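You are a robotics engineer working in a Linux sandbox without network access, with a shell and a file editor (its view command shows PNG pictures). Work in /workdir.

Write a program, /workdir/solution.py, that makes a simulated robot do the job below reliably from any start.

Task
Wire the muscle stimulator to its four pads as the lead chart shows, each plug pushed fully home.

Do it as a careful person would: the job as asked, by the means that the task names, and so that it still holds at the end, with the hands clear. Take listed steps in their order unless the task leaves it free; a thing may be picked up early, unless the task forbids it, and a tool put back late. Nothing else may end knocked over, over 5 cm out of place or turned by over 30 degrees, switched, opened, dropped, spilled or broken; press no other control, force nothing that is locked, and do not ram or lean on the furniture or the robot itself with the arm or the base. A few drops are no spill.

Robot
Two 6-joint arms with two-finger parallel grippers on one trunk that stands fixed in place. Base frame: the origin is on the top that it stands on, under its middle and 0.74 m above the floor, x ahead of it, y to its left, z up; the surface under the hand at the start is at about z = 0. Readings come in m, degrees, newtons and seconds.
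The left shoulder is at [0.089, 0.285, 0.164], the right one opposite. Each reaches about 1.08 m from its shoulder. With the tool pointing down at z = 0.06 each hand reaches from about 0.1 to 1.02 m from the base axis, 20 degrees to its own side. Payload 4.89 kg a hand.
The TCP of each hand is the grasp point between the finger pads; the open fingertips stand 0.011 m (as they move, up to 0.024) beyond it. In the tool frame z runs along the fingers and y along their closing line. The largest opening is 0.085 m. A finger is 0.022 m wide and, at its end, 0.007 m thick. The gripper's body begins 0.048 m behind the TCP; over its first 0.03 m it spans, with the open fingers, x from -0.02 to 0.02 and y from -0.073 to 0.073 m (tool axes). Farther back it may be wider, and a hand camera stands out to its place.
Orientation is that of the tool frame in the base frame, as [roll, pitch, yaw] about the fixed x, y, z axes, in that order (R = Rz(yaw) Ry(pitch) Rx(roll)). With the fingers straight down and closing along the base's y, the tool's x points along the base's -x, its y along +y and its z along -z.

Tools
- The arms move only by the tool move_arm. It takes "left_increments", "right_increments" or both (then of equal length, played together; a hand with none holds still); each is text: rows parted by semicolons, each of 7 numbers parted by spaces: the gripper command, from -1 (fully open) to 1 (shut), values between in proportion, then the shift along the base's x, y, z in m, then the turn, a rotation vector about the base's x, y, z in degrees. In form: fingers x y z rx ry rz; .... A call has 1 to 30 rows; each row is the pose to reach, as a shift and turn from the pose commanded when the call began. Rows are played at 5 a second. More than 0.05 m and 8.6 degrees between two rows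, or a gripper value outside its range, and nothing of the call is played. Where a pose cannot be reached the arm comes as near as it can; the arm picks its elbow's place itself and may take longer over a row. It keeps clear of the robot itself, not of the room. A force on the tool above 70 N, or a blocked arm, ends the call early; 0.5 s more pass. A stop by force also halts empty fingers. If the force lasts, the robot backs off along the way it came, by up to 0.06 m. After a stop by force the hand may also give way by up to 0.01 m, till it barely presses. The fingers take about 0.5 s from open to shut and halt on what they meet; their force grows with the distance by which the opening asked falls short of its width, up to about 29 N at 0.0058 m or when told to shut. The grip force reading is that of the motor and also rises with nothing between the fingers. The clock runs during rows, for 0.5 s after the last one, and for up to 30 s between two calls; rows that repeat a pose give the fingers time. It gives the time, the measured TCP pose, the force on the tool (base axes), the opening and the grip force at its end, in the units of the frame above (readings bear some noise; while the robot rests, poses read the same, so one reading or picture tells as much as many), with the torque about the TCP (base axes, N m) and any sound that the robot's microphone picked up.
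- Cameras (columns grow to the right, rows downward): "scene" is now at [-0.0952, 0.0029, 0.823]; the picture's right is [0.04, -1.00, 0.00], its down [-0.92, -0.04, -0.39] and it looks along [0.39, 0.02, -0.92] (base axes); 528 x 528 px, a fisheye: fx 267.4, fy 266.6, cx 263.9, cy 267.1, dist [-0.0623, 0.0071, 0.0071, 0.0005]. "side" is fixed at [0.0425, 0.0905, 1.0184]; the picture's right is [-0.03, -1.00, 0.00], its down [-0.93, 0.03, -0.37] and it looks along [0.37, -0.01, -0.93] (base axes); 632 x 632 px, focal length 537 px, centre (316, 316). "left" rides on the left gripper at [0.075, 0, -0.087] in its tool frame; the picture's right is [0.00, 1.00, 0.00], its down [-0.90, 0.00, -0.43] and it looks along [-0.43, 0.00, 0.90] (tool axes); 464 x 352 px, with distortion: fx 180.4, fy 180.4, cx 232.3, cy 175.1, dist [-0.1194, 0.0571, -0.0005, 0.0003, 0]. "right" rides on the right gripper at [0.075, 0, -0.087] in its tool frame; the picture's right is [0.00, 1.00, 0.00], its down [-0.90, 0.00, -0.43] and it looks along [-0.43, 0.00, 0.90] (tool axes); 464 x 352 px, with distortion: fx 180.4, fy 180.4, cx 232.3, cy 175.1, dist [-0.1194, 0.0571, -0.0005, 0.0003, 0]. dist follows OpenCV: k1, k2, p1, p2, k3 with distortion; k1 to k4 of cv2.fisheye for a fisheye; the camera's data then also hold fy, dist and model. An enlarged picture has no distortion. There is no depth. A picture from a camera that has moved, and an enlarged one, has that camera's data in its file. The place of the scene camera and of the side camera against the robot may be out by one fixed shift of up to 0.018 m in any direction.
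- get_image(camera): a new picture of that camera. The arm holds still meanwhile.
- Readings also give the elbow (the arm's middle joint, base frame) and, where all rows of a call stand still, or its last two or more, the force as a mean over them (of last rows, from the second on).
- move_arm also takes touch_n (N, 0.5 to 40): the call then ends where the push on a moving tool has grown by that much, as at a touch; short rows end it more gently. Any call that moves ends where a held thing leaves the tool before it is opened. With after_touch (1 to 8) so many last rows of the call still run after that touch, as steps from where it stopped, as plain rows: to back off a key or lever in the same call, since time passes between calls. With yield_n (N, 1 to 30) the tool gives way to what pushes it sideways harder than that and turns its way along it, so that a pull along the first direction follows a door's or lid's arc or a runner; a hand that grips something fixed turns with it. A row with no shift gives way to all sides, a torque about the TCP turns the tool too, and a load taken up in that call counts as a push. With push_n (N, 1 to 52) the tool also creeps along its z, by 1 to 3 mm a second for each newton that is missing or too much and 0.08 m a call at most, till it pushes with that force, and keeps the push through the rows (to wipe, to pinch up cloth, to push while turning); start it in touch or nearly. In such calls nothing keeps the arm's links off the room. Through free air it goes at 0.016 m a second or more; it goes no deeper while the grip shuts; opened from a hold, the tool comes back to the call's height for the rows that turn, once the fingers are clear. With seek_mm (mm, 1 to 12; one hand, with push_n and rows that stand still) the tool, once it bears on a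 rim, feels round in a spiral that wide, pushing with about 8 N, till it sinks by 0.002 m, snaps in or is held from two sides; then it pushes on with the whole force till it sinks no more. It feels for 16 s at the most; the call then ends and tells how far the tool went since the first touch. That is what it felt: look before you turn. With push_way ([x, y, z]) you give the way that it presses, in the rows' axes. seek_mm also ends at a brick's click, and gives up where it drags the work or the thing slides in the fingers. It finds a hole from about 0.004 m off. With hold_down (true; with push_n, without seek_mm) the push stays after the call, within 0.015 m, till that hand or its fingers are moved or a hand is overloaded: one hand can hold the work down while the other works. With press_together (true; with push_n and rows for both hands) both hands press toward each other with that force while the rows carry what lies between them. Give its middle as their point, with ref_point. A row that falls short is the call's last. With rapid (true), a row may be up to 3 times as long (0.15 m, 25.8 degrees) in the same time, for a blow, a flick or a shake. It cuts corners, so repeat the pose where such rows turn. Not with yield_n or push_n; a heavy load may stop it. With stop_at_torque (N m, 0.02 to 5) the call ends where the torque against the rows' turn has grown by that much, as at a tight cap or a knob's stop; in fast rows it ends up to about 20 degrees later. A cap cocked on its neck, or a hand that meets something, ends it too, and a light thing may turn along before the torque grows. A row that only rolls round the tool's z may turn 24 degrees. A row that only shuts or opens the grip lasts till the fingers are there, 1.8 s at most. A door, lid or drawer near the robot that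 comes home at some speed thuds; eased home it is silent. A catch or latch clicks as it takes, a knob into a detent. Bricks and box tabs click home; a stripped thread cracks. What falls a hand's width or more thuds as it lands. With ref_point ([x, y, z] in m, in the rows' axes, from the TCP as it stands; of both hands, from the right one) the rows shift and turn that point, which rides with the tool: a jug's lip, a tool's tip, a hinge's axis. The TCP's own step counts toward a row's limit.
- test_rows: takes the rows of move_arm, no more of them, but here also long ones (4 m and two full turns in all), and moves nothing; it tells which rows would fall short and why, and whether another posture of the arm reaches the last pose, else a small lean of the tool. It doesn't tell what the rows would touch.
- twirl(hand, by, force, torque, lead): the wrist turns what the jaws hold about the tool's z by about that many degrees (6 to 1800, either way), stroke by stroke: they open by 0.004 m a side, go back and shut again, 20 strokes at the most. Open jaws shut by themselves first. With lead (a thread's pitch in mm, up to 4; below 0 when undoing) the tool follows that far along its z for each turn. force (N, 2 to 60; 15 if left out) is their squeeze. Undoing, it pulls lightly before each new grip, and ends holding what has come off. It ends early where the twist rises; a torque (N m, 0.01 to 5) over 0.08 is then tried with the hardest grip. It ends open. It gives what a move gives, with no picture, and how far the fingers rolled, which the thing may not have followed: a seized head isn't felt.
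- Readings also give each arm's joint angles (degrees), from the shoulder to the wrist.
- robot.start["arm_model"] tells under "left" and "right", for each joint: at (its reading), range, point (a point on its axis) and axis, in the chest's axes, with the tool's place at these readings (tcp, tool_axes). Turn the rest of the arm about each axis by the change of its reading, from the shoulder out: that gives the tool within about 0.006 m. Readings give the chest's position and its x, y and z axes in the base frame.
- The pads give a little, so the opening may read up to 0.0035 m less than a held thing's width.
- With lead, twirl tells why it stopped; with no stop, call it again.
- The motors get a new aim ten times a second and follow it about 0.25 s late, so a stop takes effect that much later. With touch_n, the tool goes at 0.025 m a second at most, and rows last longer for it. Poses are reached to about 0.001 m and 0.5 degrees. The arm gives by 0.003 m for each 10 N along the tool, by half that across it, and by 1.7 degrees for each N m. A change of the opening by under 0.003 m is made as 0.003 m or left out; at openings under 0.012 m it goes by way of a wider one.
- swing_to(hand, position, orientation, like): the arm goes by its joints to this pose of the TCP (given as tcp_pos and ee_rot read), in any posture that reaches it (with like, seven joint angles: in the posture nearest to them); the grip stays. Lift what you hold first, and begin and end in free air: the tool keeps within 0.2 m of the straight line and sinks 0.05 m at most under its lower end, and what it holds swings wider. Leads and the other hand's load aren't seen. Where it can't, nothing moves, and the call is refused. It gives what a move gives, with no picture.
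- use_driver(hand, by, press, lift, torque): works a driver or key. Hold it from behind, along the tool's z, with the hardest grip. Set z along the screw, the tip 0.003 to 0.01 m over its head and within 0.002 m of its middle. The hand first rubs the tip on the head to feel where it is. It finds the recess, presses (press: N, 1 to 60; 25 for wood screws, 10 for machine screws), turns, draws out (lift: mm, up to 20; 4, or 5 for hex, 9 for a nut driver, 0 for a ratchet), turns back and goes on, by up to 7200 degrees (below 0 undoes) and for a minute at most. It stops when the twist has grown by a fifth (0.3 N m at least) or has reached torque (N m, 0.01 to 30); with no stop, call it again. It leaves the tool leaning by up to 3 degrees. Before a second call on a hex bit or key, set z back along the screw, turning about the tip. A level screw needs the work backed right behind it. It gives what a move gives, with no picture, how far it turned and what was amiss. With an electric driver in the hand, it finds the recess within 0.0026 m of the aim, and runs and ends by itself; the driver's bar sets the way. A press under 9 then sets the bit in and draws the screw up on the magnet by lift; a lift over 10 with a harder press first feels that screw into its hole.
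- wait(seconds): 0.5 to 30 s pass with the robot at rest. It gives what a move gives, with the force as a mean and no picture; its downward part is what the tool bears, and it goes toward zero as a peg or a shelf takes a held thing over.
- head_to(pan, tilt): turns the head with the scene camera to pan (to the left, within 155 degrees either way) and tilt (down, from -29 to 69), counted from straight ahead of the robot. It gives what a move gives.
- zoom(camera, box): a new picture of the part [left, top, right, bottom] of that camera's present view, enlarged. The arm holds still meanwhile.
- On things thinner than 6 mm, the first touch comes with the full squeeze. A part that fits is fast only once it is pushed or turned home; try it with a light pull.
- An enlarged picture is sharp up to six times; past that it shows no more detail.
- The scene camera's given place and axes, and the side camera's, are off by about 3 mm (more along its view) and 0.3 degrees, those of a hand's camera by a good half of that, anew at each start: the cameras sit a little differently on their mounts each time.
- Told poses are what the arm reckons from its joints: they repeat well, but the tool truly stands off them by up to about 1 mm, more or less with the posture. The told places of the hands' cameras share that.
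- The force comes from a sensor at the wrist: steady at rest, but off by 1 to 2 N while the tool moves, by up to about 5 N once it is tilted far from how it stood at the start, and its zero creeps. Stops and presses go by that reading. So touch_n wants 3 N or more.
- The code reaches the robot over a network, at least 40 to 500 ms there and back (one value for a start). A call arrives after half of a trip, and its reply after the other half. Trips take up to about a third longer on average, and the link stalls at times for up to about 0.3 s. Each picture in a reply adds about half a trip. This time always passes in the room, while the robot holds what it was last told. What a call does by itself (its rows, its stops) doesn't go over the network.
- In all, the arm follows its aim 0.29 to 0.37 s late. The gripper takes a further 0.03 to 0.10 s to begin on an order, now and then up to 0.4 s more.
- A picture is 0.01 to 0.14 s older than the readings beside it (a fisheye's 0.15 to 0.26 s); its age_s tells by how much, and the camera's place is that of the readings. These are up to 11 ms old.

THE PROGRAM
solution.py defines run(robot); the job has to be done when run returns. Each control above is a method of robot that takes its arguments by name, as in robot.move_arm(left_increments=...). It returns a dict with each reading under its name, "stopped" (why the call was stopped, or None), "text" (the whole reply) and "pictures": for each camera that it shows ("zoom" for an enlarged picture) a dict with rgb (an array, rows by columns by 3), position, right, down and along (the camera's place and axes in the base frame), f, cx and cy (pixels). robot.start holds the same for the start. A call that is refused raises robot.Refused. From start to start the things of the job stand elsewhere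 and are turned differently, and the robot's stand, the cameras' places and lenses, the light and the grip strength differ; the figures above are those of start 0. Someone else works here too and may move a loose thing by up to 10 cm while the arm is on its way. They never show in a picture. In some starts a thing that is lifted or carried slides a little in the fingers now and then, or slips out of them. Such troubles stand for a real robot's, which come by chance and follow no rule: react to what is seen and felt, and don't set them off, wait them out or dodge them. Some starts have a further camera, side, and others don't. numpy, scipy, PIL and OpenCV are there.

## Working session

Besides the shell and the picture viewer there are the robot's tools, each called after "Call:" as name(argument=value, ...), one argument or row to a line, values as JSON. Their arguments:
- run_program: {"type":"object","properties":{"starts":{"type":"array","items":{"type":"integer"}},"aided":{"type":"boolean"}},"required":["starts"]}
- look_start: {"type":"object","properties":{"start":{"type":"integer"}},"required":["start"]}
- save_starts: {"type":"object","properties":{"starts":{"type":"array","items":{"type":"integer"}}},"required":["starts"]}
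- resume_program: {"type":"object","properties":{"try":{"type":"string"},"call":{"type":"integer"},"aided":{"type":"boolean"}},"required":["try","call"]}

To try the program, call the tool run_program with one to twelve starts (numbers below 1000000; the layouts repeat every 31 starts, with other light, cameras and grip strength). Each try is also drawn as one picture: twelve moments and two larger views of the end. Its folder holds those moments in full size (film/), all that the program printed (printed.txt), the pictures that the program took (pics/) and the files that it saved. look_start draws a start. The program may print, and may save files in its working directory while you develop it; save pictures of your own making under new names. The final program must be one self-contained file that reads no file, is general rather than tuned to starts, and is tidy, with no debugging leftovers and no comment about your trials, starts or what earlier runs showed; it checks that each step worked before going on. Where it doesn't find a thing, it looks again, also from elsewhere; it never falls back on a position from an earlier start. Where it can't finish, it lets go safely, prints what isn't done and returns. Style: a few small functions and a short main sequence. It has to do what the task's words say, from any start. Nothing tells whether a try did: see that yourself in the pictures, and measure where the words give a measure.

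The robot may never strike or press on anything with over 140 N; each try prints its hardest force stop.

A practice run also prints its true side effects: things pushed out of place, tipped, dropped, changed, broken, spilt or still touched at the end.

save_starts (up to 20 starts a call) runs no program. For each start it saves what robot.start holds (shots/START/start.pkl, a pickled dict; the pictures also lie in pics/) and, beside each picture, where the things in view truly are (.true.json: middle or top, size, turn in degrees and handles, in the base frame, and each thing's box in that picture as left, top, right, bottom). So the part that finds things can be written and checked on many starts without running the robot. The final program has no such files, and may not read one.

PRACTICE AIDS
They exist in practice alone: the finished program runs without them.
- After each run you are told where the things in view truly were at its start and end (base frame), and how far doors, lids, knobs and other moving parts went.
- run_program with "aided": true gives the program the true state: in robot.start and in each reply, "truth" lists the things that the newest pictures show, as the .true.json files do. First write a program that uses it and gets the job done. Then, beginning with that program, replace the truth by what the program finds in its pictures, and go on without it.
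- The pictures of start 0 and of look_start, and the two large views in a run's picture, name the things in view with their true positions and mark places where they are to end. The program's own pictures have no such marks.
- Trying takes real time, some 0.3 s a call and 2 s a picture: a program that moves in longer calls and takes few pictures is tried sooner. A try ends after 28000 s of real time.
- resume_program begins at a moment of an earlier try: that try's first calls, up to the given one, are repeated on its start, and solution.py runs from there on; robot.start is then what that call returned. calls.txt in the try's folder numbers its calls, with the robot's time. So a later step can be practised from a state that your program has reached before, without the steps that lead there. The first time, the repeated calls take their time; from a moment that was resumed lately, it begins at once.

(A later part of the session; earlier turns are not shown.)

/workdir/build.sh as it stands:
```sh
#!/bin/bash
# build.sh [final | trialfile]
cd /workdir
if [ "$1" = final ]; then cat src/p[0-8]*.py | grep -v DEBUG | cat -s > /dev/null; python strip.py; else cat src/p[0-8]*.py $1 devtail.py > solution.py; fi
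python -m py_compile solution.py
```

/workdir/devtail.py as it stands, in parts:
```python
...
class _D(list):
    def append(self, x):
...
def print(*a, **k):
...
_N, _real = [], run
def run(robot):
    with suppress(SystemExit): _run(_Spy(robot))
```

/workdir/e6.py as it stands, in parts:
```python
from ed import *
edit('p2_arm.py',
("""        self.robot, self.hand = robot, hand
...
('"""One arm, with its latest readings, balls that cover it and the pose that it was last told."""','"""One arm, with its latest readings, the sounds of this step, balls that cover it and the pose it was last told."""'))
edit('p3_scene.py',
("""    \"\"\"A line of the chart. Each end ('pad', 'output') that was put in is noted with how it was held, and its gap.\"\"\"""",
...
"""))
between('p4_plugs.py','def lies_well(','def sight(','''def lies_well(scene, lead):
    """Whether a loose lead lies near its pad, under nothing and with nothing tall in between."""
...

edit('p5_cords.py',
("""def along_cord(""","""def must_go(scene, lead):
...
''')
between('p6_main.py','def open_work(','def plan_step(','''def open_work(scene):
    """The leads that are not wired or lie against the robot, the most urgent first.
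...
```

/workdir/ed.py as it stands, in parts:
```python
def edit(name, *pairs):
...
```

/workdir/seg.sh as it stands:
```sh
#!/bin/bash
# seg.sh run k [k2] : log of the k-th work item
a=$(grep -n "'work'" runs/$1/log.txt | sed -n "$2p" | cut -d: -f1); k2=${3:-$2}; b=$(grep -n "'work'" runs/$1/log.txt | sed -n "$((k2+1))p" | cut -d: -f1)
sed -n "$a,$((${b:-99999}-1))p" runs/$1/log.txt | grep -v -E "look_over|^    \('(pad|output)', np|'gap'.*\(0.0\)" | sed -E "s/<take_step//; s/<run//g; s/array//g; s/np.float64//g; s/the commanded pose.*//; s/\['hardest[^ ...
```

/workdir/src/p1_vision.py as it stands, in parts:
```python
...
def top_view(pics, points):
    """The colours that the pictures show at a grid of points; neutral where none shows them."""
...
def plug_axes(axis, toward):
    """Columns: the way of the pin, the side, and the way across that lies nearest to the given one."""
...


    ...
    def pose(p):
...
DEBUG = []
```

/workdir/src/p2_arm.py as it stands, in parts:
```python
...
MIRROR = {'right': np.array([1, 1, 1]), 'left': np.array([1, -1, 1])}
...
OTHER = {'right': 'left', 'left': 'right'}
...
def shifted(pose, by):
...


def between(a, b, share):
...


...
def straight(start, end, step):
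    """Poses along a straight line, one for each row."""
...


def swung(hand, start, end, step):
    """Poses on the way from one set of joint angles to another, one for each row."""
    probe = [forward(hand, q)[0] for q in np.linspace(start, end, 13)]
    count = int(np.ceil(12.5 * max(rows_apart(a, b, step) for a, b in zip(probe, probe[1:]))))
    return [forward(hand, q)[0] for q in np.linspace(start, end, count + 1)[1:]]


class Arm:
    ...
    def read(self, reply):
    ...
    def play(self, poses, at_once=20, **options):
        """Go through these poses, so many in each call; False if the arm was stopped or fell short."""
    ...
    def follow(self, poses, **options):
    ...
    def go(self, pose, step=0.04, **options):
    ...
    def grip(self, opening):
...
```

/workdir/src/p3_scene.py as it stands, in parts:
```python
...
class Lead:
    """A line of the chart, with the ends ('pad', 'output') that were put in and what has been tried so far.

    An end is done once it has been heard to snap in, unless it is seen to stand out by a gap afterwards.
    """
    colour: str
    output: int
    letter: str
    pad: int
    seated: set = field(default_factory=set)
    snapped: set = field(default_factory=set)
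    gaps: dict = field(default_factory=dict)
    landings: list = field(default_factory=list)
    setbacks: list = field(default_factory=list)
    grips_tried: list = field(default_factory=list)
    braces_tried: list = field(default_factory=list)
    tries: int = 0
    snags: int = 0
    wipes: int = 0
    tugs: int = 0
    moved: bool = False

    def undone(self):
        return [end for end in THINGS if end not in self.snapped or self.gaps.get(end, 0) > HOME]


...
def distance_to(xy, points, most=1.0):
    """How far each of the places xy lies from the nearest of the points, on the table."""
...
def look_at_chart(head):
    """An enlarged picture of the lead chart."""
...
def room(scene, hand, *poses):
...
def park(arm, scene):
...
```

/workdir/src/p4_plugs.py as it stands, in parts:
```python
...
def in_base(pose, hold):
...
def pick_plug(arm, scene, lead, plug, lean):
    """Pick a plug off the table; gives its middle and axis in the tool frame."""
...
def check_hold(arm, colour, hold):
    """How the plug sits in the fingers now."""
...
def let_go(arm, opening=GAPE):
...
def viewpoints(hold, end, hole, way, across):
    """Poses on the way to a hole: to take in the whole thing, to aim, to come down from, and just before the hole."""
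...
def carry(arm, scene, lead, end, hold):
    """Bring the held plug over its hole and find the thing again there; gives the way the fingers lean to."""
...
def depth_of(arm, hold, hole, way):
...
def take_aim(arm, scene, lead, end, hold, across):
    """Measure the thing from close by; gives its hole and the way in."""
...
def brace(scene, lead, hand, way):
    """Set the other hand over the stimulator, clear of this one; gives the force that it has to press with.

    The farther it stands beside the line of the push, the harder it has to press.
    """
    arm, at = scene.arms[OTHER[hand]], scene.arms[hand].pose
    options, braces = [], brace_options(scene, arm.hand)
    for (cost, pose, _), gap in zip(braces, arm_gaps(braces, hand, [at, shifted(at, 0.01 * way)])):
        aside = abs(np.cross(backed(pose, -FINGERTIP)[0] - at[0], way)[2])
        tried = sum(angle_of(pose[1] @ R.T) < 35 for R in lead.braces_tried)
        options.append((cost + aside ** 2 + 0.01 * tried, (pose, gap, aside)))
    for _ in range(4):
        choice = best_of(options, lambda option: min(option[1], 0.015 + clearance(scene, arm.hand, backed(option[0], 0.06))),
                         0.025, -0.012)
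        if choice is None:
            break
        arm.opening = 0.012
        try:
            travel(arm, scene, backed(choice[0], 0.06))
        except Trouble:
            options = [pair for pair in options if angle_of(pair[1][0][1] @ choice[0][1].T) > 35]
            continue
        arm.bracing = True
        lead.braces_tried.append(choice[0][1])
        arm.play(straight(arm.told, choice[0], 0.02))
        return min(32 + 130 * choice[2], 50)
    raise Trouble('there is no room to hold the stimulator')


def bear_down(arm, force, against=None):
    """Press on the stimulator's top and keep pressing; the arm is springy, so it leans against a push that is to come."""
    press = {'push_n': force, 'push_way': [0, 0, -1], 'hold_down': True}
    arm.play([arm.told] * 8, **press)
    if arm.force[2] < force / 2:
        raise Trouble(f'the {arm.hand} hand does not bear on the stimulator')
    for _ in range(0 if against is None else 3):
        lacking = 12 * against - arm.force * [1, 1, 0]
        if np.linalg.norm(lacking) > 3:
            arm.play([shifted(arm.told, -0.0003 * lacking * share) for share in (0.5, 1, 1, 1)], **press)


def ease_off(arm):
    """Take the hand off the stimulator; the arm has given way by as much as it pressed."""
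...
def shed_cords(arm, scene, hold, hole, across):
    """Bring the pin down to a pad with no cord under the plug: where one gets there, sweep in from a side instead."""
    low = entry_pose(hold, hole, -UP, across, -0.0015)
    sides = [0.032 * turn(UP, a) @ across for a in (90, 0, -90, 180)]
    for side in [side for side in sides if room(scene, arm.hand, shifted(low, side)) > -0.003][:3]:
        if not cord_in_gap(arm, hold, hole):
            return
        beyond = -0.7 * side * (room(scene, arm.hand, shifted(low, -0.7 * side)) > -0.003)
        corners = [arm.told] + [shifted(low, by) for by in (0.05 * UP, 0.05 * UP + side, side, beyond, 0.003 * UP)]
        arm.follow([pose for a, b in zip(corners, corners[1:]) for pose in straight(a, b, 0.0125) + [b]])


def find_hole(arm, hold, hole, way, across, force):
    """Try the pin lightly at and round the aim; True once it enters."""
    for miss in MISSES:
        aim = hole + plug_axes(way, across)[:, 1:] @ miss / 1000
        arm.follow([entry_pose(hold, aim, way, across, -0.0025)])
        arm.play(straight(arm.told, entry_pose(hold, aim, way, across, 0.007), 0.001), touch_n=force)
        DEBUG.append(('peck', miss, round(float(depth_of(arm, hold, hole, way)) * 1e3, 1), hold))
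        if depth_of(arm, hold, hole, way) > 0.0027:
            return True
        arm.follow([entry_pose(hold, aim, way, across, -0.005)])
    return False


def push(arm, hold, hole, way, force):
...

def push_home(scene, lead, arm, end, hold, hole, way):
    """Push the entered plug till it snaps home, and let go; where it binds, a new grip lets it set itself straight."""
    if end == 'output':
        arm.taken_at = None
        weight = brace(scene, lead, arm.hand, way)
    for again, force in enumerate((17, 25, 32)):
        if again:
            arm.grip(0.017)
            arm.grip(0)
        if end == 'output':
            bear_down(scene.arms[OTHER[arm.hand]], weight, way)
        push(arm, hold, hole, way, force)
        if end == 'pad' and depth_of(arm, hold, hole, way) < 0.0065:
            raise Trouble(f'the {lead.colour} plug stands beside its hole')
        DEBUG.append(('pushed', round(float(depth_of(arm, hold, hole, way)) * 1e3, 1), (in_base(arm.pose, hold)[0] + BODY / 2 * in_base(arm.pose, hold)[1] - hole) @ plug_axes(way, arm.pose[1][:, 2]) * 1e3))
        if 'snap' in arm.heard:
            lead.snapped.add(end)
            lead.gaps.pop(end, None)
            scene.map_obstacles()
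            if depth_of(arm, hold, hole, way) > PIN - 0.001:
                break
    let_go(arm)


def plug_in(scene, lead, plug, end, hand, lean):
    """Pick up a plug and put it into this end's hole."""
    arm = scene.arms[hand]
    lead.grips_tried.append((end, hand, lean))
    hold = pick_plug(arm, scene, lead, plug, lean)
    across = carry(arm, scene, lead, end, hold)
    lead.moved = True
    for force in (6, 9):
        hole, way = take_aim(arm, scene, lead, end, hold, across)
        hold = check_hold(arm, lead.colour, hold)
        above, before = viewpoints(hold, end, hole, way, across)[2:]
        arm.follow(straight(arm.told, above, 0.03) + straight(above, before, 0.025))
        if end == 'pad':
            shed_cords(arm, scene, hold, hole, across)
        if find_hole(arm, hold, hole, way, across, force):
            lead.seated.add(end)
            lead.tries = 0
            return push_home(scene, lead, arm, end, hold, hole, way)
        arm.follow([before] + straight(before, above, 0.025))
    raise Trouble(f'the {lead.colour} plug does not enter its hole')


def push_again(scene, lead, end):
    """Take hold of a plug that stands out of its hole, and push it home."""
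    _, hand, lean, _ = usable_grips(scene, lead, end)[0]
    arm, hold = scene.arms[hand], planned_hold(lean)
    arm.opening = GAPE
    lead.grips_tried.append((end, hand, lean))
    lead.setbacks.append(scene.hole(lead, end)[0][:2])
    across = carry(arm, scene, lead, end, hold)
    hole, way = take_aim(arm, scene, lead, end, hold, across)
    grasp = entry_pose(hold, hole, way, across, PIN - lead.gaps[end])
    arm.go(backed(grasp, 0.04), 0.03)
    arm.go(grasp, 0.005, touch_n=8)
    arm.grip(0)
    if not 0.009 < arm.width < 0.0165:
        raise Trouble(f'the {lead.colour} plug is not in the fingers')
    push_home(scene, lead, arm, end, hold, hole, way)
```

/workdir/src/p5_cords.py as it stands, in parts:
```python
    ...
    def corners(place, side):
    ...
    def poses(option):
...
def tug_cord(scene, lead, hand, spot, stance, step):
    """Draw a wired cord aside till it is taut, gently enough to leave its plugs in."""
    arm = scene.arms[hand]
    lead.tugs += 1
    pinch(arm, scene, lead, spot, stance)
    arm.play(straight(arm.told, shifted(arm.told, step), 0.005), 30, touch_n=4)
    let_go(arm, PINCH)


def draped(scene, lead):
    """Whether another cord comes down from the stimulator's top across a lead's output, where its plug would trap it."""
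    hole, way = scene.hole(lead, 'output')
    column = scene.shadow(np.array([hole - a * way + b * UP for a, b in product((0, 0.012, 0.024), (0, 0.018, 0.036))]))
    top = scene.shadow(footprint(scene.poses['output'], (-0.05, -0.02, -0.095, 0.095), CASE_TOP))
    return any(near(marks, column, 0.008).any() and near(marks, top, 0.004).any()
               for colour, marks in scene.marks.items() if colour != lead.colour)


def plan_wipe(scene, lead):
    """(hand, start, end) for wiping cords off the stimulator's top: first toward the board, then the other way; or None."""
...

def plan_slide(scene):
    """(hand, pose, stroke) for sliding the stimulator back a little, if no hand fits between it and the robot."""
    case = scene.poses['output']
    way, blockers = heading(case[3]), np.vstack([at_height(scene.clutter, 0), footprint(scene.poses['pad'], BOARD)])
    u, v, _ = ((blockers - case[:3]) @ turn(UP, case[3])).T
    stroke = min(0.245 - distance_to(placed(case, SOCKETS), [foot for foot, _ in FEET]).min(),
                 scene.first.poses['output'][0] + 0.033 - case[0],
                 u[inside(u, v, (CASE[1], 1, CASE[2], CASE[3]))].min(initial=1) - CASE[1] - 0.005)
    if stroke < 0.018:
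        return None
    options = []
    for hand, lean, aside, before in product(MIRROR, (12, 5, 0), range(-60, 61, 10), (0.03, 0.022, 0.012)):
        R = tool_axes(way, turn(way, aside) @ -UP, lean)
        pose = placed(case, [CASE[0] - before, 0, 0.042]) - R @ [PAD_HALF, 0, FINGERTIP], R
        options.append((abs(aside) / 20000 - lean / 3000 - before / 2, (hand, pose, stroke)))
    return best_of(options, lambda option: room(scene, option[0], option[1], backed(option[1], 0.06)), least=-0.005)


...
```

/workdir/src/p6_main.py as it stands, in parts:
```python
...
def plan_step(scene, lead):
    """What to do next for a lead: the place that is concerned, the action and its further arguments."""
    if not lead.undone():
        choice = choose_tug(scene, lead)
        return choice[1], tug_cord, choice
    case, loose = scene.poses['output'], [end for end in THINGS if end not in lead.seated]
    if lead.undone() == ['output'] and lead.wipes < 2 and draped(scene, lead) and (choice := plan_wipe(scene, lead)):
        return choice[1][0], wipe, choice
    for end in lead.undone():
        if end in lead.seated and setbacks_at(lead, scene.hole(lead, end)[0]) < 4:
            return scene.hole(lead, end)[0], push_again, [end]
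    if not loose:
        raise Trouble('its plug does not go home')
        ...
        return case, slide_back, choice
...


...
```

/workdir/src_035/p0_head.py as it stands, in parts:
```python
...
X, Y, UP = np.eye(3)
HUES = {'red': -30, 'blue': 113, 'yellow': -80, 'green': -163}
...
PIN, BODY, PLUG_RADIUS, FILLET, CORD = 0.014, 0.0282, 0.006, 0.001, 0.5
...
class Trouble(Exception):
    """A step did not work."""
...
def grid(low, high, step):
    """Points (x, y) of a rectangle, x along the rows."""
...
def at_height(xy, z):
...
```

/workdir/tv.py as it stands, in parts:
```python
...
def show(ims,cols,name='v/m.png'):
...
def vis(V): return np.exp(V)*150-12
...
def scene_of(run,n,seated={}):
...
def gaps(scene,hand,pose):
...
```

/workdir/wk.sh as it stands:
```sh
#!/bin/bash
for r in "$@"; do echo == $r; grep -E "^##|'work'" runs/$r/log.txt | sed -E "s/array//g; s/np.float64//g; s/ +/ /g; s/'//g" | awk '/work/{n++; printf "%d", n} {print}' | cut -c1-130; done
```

```bash
cd /workdir && cat > q.py <<'EOF'
from tv1 import *
import re
ims=[]
for run in ('034_start20','035_start4','035_start20','035_start14'):
    L=open(f'runs/{run}/log.txt').read().split('\n'); ns=[int(re.search(r' z(\d+)',l).group(1)) for l in L if 'look<look_over<survey' in l][-3:]
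    sc,pics=scene_of(run,ns[0],{c:['pad','output'] for c in HUES})
    step=0.0008; xy=grid((0,0.2),(0.36,0.62),step); im=np.ascontiguousarray(np.uint8(np.clip(vis(top_view(pics,at_height(xy,0.002)))*1.3,0,255))[::-1,::-1])
    px=lambda p:(int((0.62-p[1])/step),int((0.36-p[0])/step))
    for r in (0.06,0.075): cv2.circle(im,px((0.06,0.42)),int(r/step),(255,255,0),1)
    ims.append(im); print(run,{c:round(float(distance_to(sc.marks[c],[[0.06,0.42]]).min()),3) for c in HUES})
show(ims,2)
EOF
python q.py
```

```text
034_start20 {'red': 0.095, 'blue': 0.132, 'yellow': 0.109, 'green': 0.13}
035_start4 {'red': 0.079, 'blue': 0.151, 'yellow': 0.189, 'green': 0.219}
035_start20 {'red': 0.137, 'blue': 0.125, 'yellow': 0.114, 'green': 0.302}
035_start14 {'red': 0.165, 'blue': 0.207, 'yellow': 0.21, 'green': 0.172}
```

View /workdir/v/m.png

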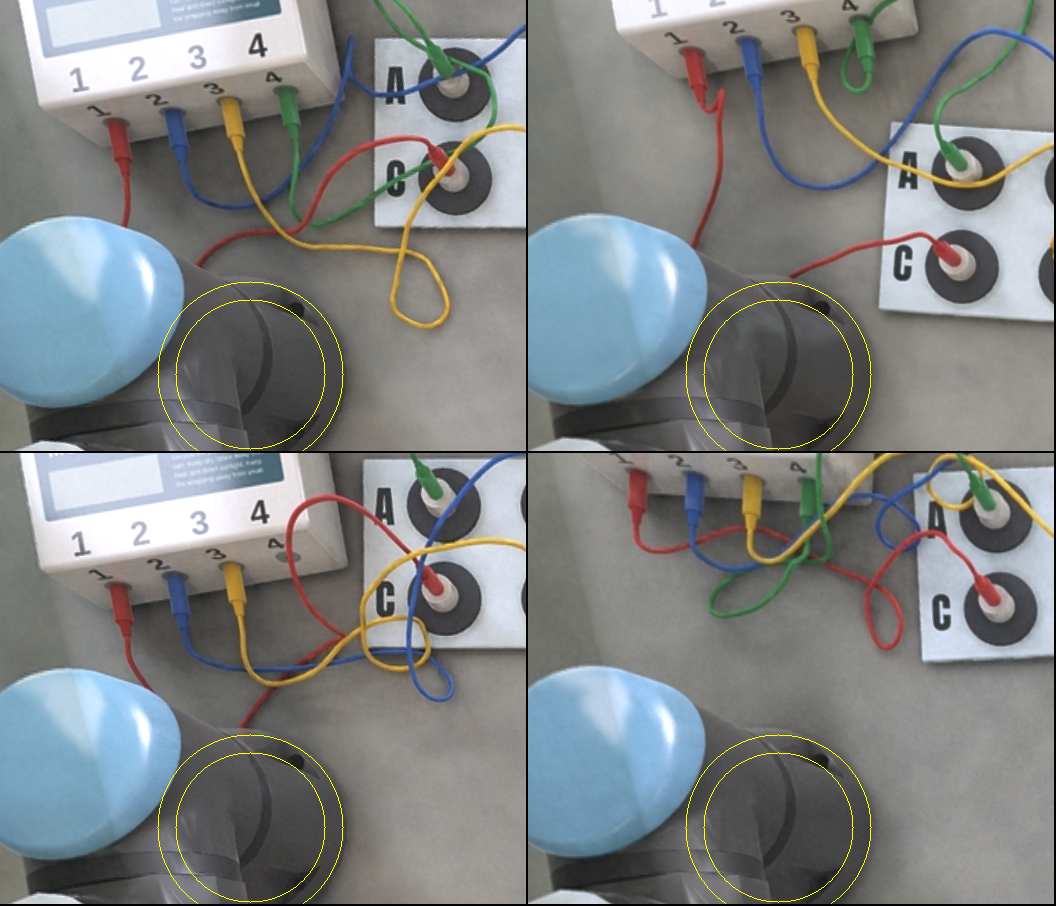

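```bash
cd /workdir && cat > q.py <<'EOF'
from ed import *
edit('p5_cords.py',("    arm = scene.arms[hand]\n    lead.tugs += 1\n","    arm = scene.arms[hand]\n"))
edit('p6_main.py',("    if not lead.undone():\n        choice = choose_tug","    if not lead.undone():\n        lead.tugs += 1\n        choice = choose_tug"))
EOF
python q.py; cat > pre.py <<'EOF'

def read_wiring(head):
    head.chart = look_at_chart(head)
    leads = [Lead('red',0,'C',2),Lead('blue',1,'B',1),Lead('yellow',2,'D',3),Lead('green',3,'A',0)]
    for l in leads:
        l.seated = set(PRESET.get(l.colour, ('pad', 'output'))); l.snapped = set(l.seated); l.moved = bool(l.seated); l.gaps = {e: 0 for e in l.seated}
    return leads
EOF
(cat pre.py; echo "PRESET = {'blue': ['pad']}") > t15.py; ./build.sh t15.py; sed -n '403,409p' runs/035_start12/calls.txt | cut -c1-120
```

```text
403 808.8 s move_arm
404 813.6 s move_arm
405 818.3 s move_arm
406 818.4 s zoom
407 818.6 s zoom
408 818.7 s zoom
409 827.1 s move_arm
```

Call:
resume_program(
  try="035_start12",
  call=405,
  aided=true,
)

```text
start 12: the program crashed; ended at 820 s after 7 calls; force stops 0; side effects: none; picture: runs/039_start12/film.png
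truly, at the start (base frame, m): red lead middle [0.328, 0.017, 0.002]; red plug middle [0.182, 0.048, 0.006], turned -93.0 degrees; red plug middle [0.18, 0.002, 0.006], turned -93.0 degrees; blue lead middle [0.494, -0.032, 0.002]; blue plug middle [0.345, -0.026, 0.006], turned -83.0 degrees; blue plug middle [0.351, -0.072, 0.006], turned -83.0 degrees; yellow lead middle [0.397, 0.786, 0.002]; yellow plug middle [0.251, 0.755, 0.006], turned -69.0 degrees; yellow plug middle [0.267, 0.712, 0.006], turned -69.0 degrees; green lead middle [0.372, 0.631, 0.002]; green plug middle [0.224, 0.647, 0.006], turned -87.0 degrees; green plug middle [0.226, 0.601, 0.006], turned -87.0 degrees; lead chart middle [0.594, 0.167, 0.089], turned -90.0 degrees; pad board middle [0.322, 0.209, 0.014], turned -95.0 degrees; clear tube middle [0.345, -0.175, 0.064], turned 180.0 degrees; clear tube middle [0.345, -0.235, 0.064], turned 180.0 degrees
truly, at the end (base frame, m): red lead middle [0.339, 0.388, 0.064]; red plug middle [0.289, 0.257, 0.04], turned 39.0 degrees; red plug middle [0.286, 0.515, 0.036], turned 93.0 degrees; blue lead middle [0.353, 0.043, 0.025]; blue plug middle [0.183, -0.03, 0.006], turned -70.0 degrees; blue plug middle [0.354, 0.16, 0.04], turned -65.0 degrees; yellow lead middle [0.327, 0.3, 0.074]; yellow plug middle [0.281, 0.167, 0.04], turned 174.0 degrees; yellow plug middle [0.291, 0.427, 0.036], turned 93.0 degrees; green lead middle [0.281, 0.285, 0.028]; green plug middle [0.363, 0.25, 0.04], turned -36.0 degrees; green plug middle [0.293, 0.383, 0.036], turned 95.0 degrees
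Traceback (most recent call last):
  File "solution.py", line 2019, in run
    with suppress(SystemExit): _run(_Spy(robot))
                               ~~~~^^^^^^^^^^^^^
  File "solution.py", line 1958, in run
    calibrate(head, scene)
    ~~~~~~~~~^^^^^^^^^^^^^
  File "solution.py", line 1897, in calibrate
    arm.lens_shift -= finger_middle(arm.look(arm.pose[0], 3), arm.pose, arm.width, 0.007)
                                    ~~~~~~~~^^^^^^^^^^^^^^^^
  File "solution.py", line 634, in look
    lens, (p, R) = self.robot.start['pictures'][self.hand], self.pose
                   ~~~~~~~~~~~~~~~~~~~~~~~~~~~~^^^^^^^^^^^
KeyError: 'right'
```

```bash
cd /workdir && python - <<'EOF'
s=open('devtail.py').read()
s=s.replace("def run(robot):\n    with","def run(robot):\n    for h in MIRROR:\n        if h not in robot.start['pictures']: robot.start['pictures'][h] = robot.get_image(camera=h)['pictures'][h]\n    with")
open('devtail.py','w').write(s)
EOF
./build.sh t15.py
```

```text
(no output)
```

Call:
resume_program(
  try="035_start12",
  call=405,
  aided=true,
)

```text
start 12: the program ran to its end; ended at 1234 s after 201 calls; force stops 0; side effects: none; picture: runs/040_start12/film.png
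truly, at the start (base frame, m): red lead middle [0.328, 0.017, 0.002]; red plug middle [0.182, 0.048, 0.006], turned -93.0 degrees; red plug middle [0.18, 0.002, 0.006], turned -93.0 degrees; blue lead middle [0.494, -0.032, 0.002]; blue plug middle [0.345, -0.026, 0.006], turned -83.0 degrees; blue plug middle [0.351, -0.072, 0.006], turned -83.0 degrees; yellow lead middle [0.397, 0.786, 0.002]; yellow plug middle [0.251, 0.755, 0.006], turned -69.0 degrees; yellow plug middle [0.267, 0.712, 0.006], turned -69.0 degrees; green lead middle [0.372, 0.631, 0.002]; green plug middle [0.224, 0.647, 0.006], turned -87.0 degrees; green plug middle [0.226, 0.601, 0.006], turned -87.0 degrees; lead chart middle [0.594, 0.167, 0.089], turned -90.0 degrees; pad board middle [0.322, 0.209, 0.014], turned -95.0 degrees; clear tube middle [0.345, -0.175, 0.064], turned 180.0 degrees; clear tube middle [0.345, -0.235, 0.064], turned 180.0 degrees
truly, at the end (base frame, m): red lead middle [0.338, 0.386, 0.062]; red plug middle [0.289, 0.257, 0.04], turned 39.0 degrees; red plug middle [0.287, 0.515, 0.036], turned 94.0 degrees; blue lead middle [0.33, 0.328, 0.07]; blue plug middle [0.287, 0.472, 0.036], turned 90.0 degrees; blue plug middle [0.354, 0.16, 0.04], turned -64.0 degrees; yellow lead middle [0.324, 0.293, 0.073]; yellow plug middle [0.281, 0.167, 0.04], turned 175.0 degrees; yellow plug middle [0.292, 0.427, 0.036], turned 92.0 degrees; green lead middle [0.281, 0.285, 0.028]; green plug middle [0.363, 0.25, 0.04], turned -36.0 degrees; green plug middle [0.293, 0.383, 0.036], turned 93.0 degrees
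```

```bash
cd /workdir && ./wk.sh 040_start12; W=170 ./seg.sh 040_start12 1 2 | cut -c1-190; python sv.py 040_start12 1 2 3 4
```

```text
== 040_start12
1 (work, blue, [output], wipe, ([0.3887, 0.5286, 0.1008]), )
2 (work, blue, [output], wipe, ([0.3966, 0.3788, 0.1008]), )
3 (work, blue, [output], plug_in, ([ 0.1845, -0.0275, 0. , 200. ]), (output, left, -5))
4 (work, blue, [output], push_again, ([0.3039, 0.4711, 0.036 ]), )
5 (work, blue, [output], push_again, ([0.3039, 0.4711, 0.036 ]), )
6 (work, blue, [output], push_again, ([0.3039, 0.4711, 0.036 ]), )
 ('work', 'blue', ['output'], 'wipe', ([0.3887, 0.5286, 0.1008]), '')
19 t847 travel<wipe l [0.4424 0.3854 0.2768] [178, -16, 166] F [1.3, -0.6, -0.5] w 0.0 32.5 
20 t848 travel<wipe l [0.3892 0.5287 0.1609] [-180, -20, -177] F [1.5, 0.3, 0.0] w 0.0 32.5 
21 t850 wipe l [0.3889 0.5288 0.1103] [180, -20, -177] F [1.4, -0.3, -0.2] w 0.0 32.4 
22 t851 wipe l [0.389 0.5289 0.1014] [180, -20, -177] F [1.7, 0.2, 0.3] w 0.0 32.5 
23 t858 wipe l [0.2842 0.4241 0.1007] [180, -20, -177] F [1.1, 0.3, -0.2] w 0.0 32.0 
24 t861 wipe l [0.2459 0.3856 0.1014] [180, -20, -177] F [1.2, 0.5, -0.8] w 0.0 32.5 
25 t862 wipe l [0.2674 0.4075 0.1715] [180, -20, -177] F [1.6, -0.2, -0.5] w 0.0 32.4 
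26 t863 grip<let_go<withdraw l [0.2674 0.4075 0.1715] [180, -20, -177] F [1.4, -0.4, -0.5] w 0.026 0.1 
27 t865 let_go<withdraw l [0.2843 0.4081 0.2882] [180, -20, -177] F [1.2, 0.1, -1.5] w 0.026 0.1 
28 t869 travel<park<withdraw l [-0.0396 0.2138 0.672 ] [-180, 0, 100] F [0.7, -0.1, -0.5] w 0.026 0.0 
 ('state', {'red': ['pad', 'output'], 'blue': ['pad'], 'yellow': ['pad', 'output'], 'green': ['pad', 'output']})
 ('work', 'blue', ['output'], 'wipe', ([0.3966, 0.3788, 0.1008]), '')
32 t876 travel<wipe l [0.4081 0.3274 0.2125] [180, -18, 175] F [1.2, 0.2, -0.2] w 0.0 31.9 
33 t877 travel<wipe l [0.3961 0.3787 0.1603] [-180, -20, -177] F [1.8, -0.5, 0.1] w 0.0 32.3 
34 t879 wipe l [0.3967 0.3787 0.1109] [180, -20, -177] F [1.2, -0.3, 0.1] w 0.0 32.4 
35 t880 wipe l [0.3965 0.3787 0.1006] [-180, -20, -177] F [1.9, 0.3, 0.5] w 0.0 32.1 
36 t887 wipe l [0.282 0.4714 0.1004] [-180, -20, -177] F [1.7, -0.2, -0.7] w 0.0 32.3 
37 t890 wipe l [0.2399 0.5056 0.1006] [-180, -20, -177] F [1.6, -0.1, -0.5] w 0.0 32.7 
38 t891 wipe l [0.2632 0.4866 0.1711] [-180, -20, -177] F [1.3, 0.0, -1.1] w 0.0 31.0 
39 t892 grip<let_go<withdraw l [0.2632 0.4866 0.171 ] [-180, -20, -177] F [1.4, 0.2, -0.9] w 0.026 0.0 
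40 t894 let_go<withdraw l [0.2807 0.4874 0.2881] [-180, -20, -177] F [1.5, 0.2, -0.4] w 0.026 0.1 
41 t898 travel<park<withdraw l [-0.0393 0.2141 0.6721] [180, 0, 100] F [1.2, -0.5, 0.8] w 0.026 0.1 
 ('state', {'red': ['pad', 'output'], 'blue': ['pad'], 'yellow': ['pad', 'output'], 'green': ['pad', 'output']})
```

View /workdir/v/m.png

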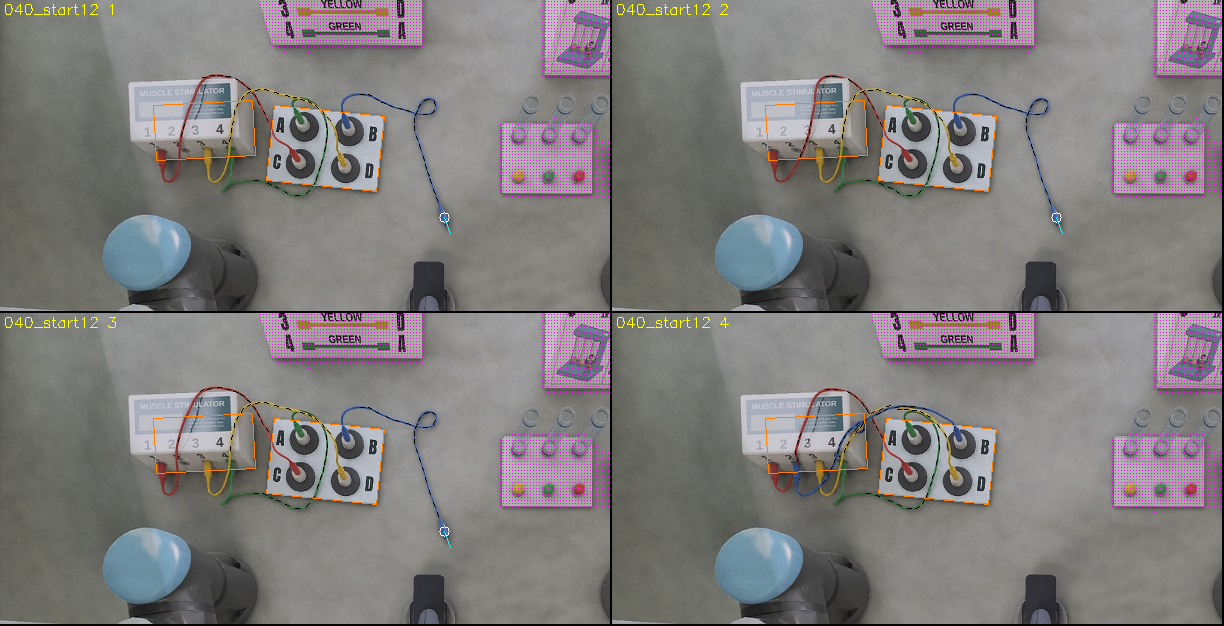

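```bash
cd /workdir && cat > q.py <<'EOF'
from ed import *
between('p5_cords.py','def draped(','def plan_slide(','')
edit('p3_scene.py',("    wipes: int = 0\n",""))
edit('p6_main.py',("""    if lead.undone() == ['output'] and lead.wipes < 2 and draped(scene, lead) and (choice := plan_wipe(scene, lead)):
        return choice[1][0], wipe, choice
""",""))
edit('p2_arm.py',("def swung(",'''def through(corners, step):
    """Poses from corner to corner; each corner is repeated, so that it is not cut."""
    return [pose for a, b in zip(corners, corners[1:]) for pose in straight(a, b, step) + [b]]


def swung('''))
edit('p4_plugs.py',
("arm.follow([pose for a, b in zip(corners, corners[1:]) for pose in straight(a, b, 0.0125) + [b]])","arm.follow(through(corners, 0.0125))"),
("def find_hole(",'''def duck_under(scene, hand, above, before, way, farthest):
    """Corners of a way down to an output, well back and toward the board, that passes under cords hanging from the top."""
    side = np.sign(scene.poses['pad'][1] - scene.poses['output'][1]) * np.cross(UP, way)
    for back, aside in product(np.linspace(farthest, 0, 6), (0.014, 0.007, 0)):
        high, low = (shifted(pose, aside * side - back * way) for pose in (above, before))
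        if room(scene, hand, high, low, between(low, before, 0.5)) > min(room(scene, hand, before) - 0.001, 0.001):
            DEBUG.append(('duck', back, aside))
            return [shifted(high, 0.025 * UP), low, before]
    return [above, before]


def find_hole('''))
between('p4_plugs.py','def push_home(','def push_again(','''def push_home(scene, lead, arm, end, hold, hole, way):
    """Push the entered plug till it snaps home; where it binds, a new grip lets it set itself straight."""
    if end == 'output':
        weight = brace(scene, lead, arm.hand, way)
    for again, force in enumerate((17, 25, 32)):
        if again:
            arm.grip(0.017)
            arm.grip(0)
        if end == 'output':
            bear_down(scene.arms[OTHER[arm.hand]], weight, way)
        push(arm, hold, hole, way, force)
        if end == 'pad' and depth_of(arm, hold, hole, way) < 0.0065:
            raise Trouble(f'the {lead.colour} plug stands beside its hole')
        DEBUG.append(('pushed', round(float(depth_of(arm, hold, hole, way)) * 1e3, 1), (in_base(arm.pose, hold)[0] + BODY / 2 * in_base(arm.pose, hold)[1] - hole) @ plug_axes(way, arm.pose[1][:, 2]) * 1e3))
        if 'snap' in arm.heard:
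            lead.snapped.add(end)
            lead.gaps.pop(end, None)
            if depth_of(arm, hold, hole, way) > PIN - 0.001:
                break


def draw_out(scene, lead, arm, back):
    """Draw a plug that does not snap in out of its output again, and take the other hand off the stimulator."""
    helper = scene.arms[OTHER[arm.hand]]
    bear_down(helper, 30)
    arm.go(back, 0.003)
    lead.seated.remove('output')
    ease_off(helper)
    park(helper, scene)


def plug_in(scene, lead, plug, end, hand, lean):
    """Pick up a plug and put it into this end's hole."""
    arm = scene.arms[hand]
    lead.grips_tried.append((end, hand, lean))
    hold = pick_plug(arm, scene, lead, plug, lean)
    across = carry(arm, scene, lead, end, hold)
    lead.moved = True
    for again, force in enumerate((6, 9)):
        hole, way = take_aim(arm, scene, lead, end, hold, across)
        hold = check_hold(arm, lead.colour, hold)
        above, before = viewpoints(hold, end, hole, way, across)[2:]
        if end == 'pad':
            arm.follow(through([arm.told, above, before], 0.03))
            shed_cords(arm, scene, hold, hole, across)
        else:
            arm.follow(through([arm.told, *duck_under(scene, hand, above, before, way, 0.03 + 0.02 * again)], 0.02))
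        if find_hole(arm, hold, hole, way, across, force):
            lead.seated.add(end)
            push_home(scene, lead, arm, end, hold, hole, way)
            if end in lead.snapped or end == 'pad' or again:
                lead.tries = 0
                return let_go(arm)
            draw_out(scene, lead, arm, before)
        arm.follow([before] + straight(before, above, 0.025))
    raise Trouble(f'the {lead.colour} plug does not enter its hole')


''')
edit('p4_plugs.py',
("""        raise Trouble(f'the {lead.colour} plug is not in the fingers')
    push_home(scene, lead, arm, end, hold, hole, way)""","""        raise Trouble(f'the {lead.colour} plug is not in the fingers')
    push_home(scene, lead, arm, end, hold, hole, way)
    let_go(arm)
"""),
("""            lead.seated.add(end)
            push_home(""","""            lead.seated.add(end)
            taken_at, arm.taken_at = arm.taken_at, None if end == 'output' else arm.taken_at
            push_home("""),
("""            draw_out(scene, lead, arm, before)
""","""            draw_out(scene, lead, arm, before)
            arm.taken_at = taken_at
"""))
EOF
python q.py; ./build.sh t15.py
```

```text
(no output)
```

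Call:
resume_program(
  try="035_start12",
  call=405,
  aided=true,
)

```text
start 12: the program ran to its end; ended at 942 s after 64 calls; force stops 0; side effects: none; picture: runs/041_start12/film.png
truly, at the start (base frame, m): red lead middle [0.328, 0.017, 0.002]; red plug middle [0.182, 0.048, 0.006], turned -93.0 degrees; red plug middle [0.18, 0.002, 0.006], turned -93.0 degrees; blue lead middle [0.494, -0.032, 0.002]; blue plug middle [0.345, -0.026, 0.006], turned -83.0 degrees; blue plug middle [0.351, -0.072, 0.006], turned -83.0 degrees; yellow lead middle [0.397, 0.786, 0.002]; yellow plug middle [0.251, 0.755, 0.006], turned -69.0 degrees; yellow plug middle [0.267, 0.712, 0.006], turned -69.0 degrees; green lead middle [0.372, 0.631, 0.002]; green plug middle [0.224, 0.647, 0.006], turned -87.0 degrees; green plug middle [0.226, 0.601, 0.006], turned -87.0 degrees; lead chart middle [0.594, 0.167, 0.089], turned -90.0 degrees; pad board middle [0.322, 0.209, 0.014], turned -95.0 degrees; clear tube middle [0.345, -0.175, 0.064], turned 180.0 degrees; clear tube middle [0.345, -0.235, 0.064], turned 180.0 degrees
truly, at the end (base frame, m): red lead middle [0.343, 0.391, 0.065]; red plug middle [0.289, 0.257, 0.04], turned 39.0 degrees; red plug middle [0.286, 0.514, 0.036], turned 93.0 degrees; blue lead middle [0.323, 0.327, 0.068]; blue plug middle [0.289, 0.471, 0.036], turned 93.0 degrees; blue plug middle [0.354, 0.16, 0.04], turned -65.0 degrees; yellow lead middle [0.324, 0.292, 0.072]; yellow plug middle [0.281, 0.167, 0.04], turned 175.0 degrees; yellow plug middle [0.291, 0.427, 0.036], turned 93.0 degrees; green lead middle [0.281, 0.285, 0.028]; green plug middle [0.363, 0.25, 0.04], turned -36.0 degrees; green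 plug middle [0.293, 0.383, 0.036], turned 94.0 degrees
```

```bash
cd /workdir && ./wk.sh 041_start12; W=170 ./seg.sh 041_start12 1 | tail -32 | cut -c1-190; ./build.sh; cp -r src src_042
```

```text
== 041_start12
1 (work, blue, [output], plug_in, ([ 0.1845, -0.0275, 0. , 200. ]), (output, left, -5))
 ('flat', (0.99), ([ 0.3557, 0.4507, -0.0025, 2.6088, 0.127 , -0.1999]))
35 z018 look<check_hold<plug_in left real 89
 ('plug', 0.71, ([-0.6356, -1.5516, -0.141 , -0.0457, -0.0243, -0.0159]))
 ('aside', 0.49, 0.64, -0.6)
 ('duck', (0.011999999999999997), 0)
36 t883 plug_in l [0.2568 0.4725 0.0553] [170, 5, 2] F [-0.1, -0.6, 0.8] w 0.0116 40.7 
37 t884 find_hole<plug_in l [0.2657 0.4728 0.0553] [170, 5, 2] F [0.1, 0.4, 0.6] w 0.0116 39.8 
38 t886 find_hole<plug_in l [0.2726 0.473 0.0547] [170, 5, 2] F [2.5, -1.0, 0.0] w 0.0116 40.0 row 10 (left hand): TOUCH; the 
 ('peck', (0, 0), 4.2, (([0.005 , 0.0006, 0.0215]), ([ 0.9958, 0. , -0.0911])))
39 t892 travel<brace<push_home r [0.2882 0.1715 0.5404] [172, 20, -111] F [1.3, 1.2, 1.0] w 0.0128 0.3 
40 t895 travel<brace<push_home r [0.389 0.4044 0.1595] [173, 34, -92] F [2.4, 0.7, 1.6] w 0.0128 0.1 
41 t897 brace<push_home<plug_in r [0.3833 0.4385 0.1105] [173, 34, -92] F [1.9, 0.9, 1.6] w 0.0128 0.1 
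42 t900 bear_down<push_home<plug_in r [0.3882 0.4384 0.0997] [174, 36, -92] F [9.1, -1.9, 35.8] w 0.0104 2.7 
43 t901 bear_down<push_home<plug_in r [0.3872 0.438 0.1006] [175, 36, -91] F [0.9, 0.7, 3.5] w 0.0096 0.1 row 4 (right hand): the held thing left the tool; 
44 t904 bear_down<push_home<plug_in r [0.3888 0.4379 0.0999] [176, 38, -91] F [8.0, -1.7, 31.1] w 0.01 2.5 
45 t906 bear_down<push_home<plug_in r [0.3881 0.4378 0.1 ] [176, 38, -91] F [9.7, -0.8, 34.2] w 0.0112 1.7 
46 t909 push<push_home<plug_in l [0.2815 0.4734 0.0547] [170, 6, 2] F [-0.4, 0.4, -1.1] w 0.0116 40.0 oF [9.5, -1.0, 34.1] ['heard: snap'] row 12 (left hand): TOUCH; the 
 ('pushed', 13.0, ([-1.0397, 0.1474, 0.2732]))
47 t910 grip<push_home<plug_in l [0.2814 0.4734 0.0551] [170, 6, 2] F [0.3, -0.1, 0.7] w 0.0172 0.0 oF [9.4, -1.1, 34.4] 
48 t911 grip<push_home<plug_in l [0.2814 0.4735 0.055 ] [170, 6, 2] F [-0.3, 0.0, 2.6] w 0.0116 39.7 oF [9.5, -1.1, 34.2] 
49 t914 bear_down<push_home<plug_in r [0.388 0.4378 0.1 ] [176, 38, -91] F [9.4, -1.4, 35.8] w 0.0112 2.2 
50 t915 bear_down<push_home<plug_in r [0.3875 0.4375 0.0998] [176, 38, -90] F [11.4, 2.7, 35.7] w 0.0112 2.4 
51 t917 push<push_home<plug_in l [0.2831 0.4734 0.0538] [170, 6, 2] F [4.1, 0.2, 0.6] w 0.0116 39.7 oF [10.9, 2.5, 35.2] row 7 (left hand): TOUCH; the c
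 ('pushed', 14.4, ([0.3848, 0.1647, 1.3025]))
52 t918 grip<let_go<plug_in l [0.2824 0.4731 0.0548] [170, 6, 2] F [0.1, -0.8, 1.0] w 0.0264 0.0 oF [10.0, 2.5, 35.7] 
53 t920 let_go<plug_in l [0.2868 0.482 0.1741] [170, 6, 2] F [0.5, -0.3, 0.4] w 0.0264 0.1 oF [9.6, 2.0, 35.8] 
54 t921 ease_off<withdraw r [0.3821 0.4366 0.1032] [175, 36, -91] F [2.3, 1.3, 1.5] w 0.01 0.0 
55 t923 ease_off<withdraw r [0.3871 0.4016 0.1517] [175, 36, -91] F [2.4, 1.8, 0.9] w 0.0104 0.0 
56 t929 travel<park<withdraw r [ 0.1762 -0.0141 0.6506] [175, 15, -119] F [1.5, 2.0, 0.2] w 0.01 0.1 
57 t932 travel<park<withdraw r [-0.0398 -0.2129 0.6724] [-180, 0, -100] F [0.2, 0.0, 0.7] w 0.01 0.1 
58 t937 travel<park<withdraw l [0.2717 0.2259 0.4581] [175, -3, -129] F [1.5, 0.0, 0.1] w 0.0264 0.1 
59 t942 travel<park<withdraw l [-0.0396 0.2142 0.672 ] [180, 0, 100] F [0.3, -1.2, 0.6] w 0.0264 0.1 
```

```bash
cd /workdir && cat > q.py <<'EOF'
from ed import *
edit('p4_plugs.py',("""    if arm.force[2] < force / 2:
        raise Trouble(f'the {arm.hand} hand does not bear on the stimulator')
    for _ in range(0 if against is None else 3):
        lacking = 12 * against - arm.force * [1, 1, 0]
        if np.linalg.norm(lacking) > 3:
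            arm.play([shifted(arm.told, -0.0003 * lacking * share) for share in (0.5, 1, 1, 1)], **press)
""","""    for _ in range(4):
        lacking = np.zeros(3) if against is None else 12 * against - arm.force * [1, 1, 0]
        if np.linalg.norm(lacking) > 3 or arm.force[2] < force / 2:
            arm.play([shifted(arm.told, -0.0003 * lacking * share) for share in (0.5, 1, 1, 1)], **press)
    if arm.force[2] < force / 2:
        raise Trouble(f'the {arm.hand} hand does not bear on the stimulator')
"""))
EOF
python q.py; ./build.sh; rm -rf src_042; cp -r src src_042
```

```text
(no output)
```

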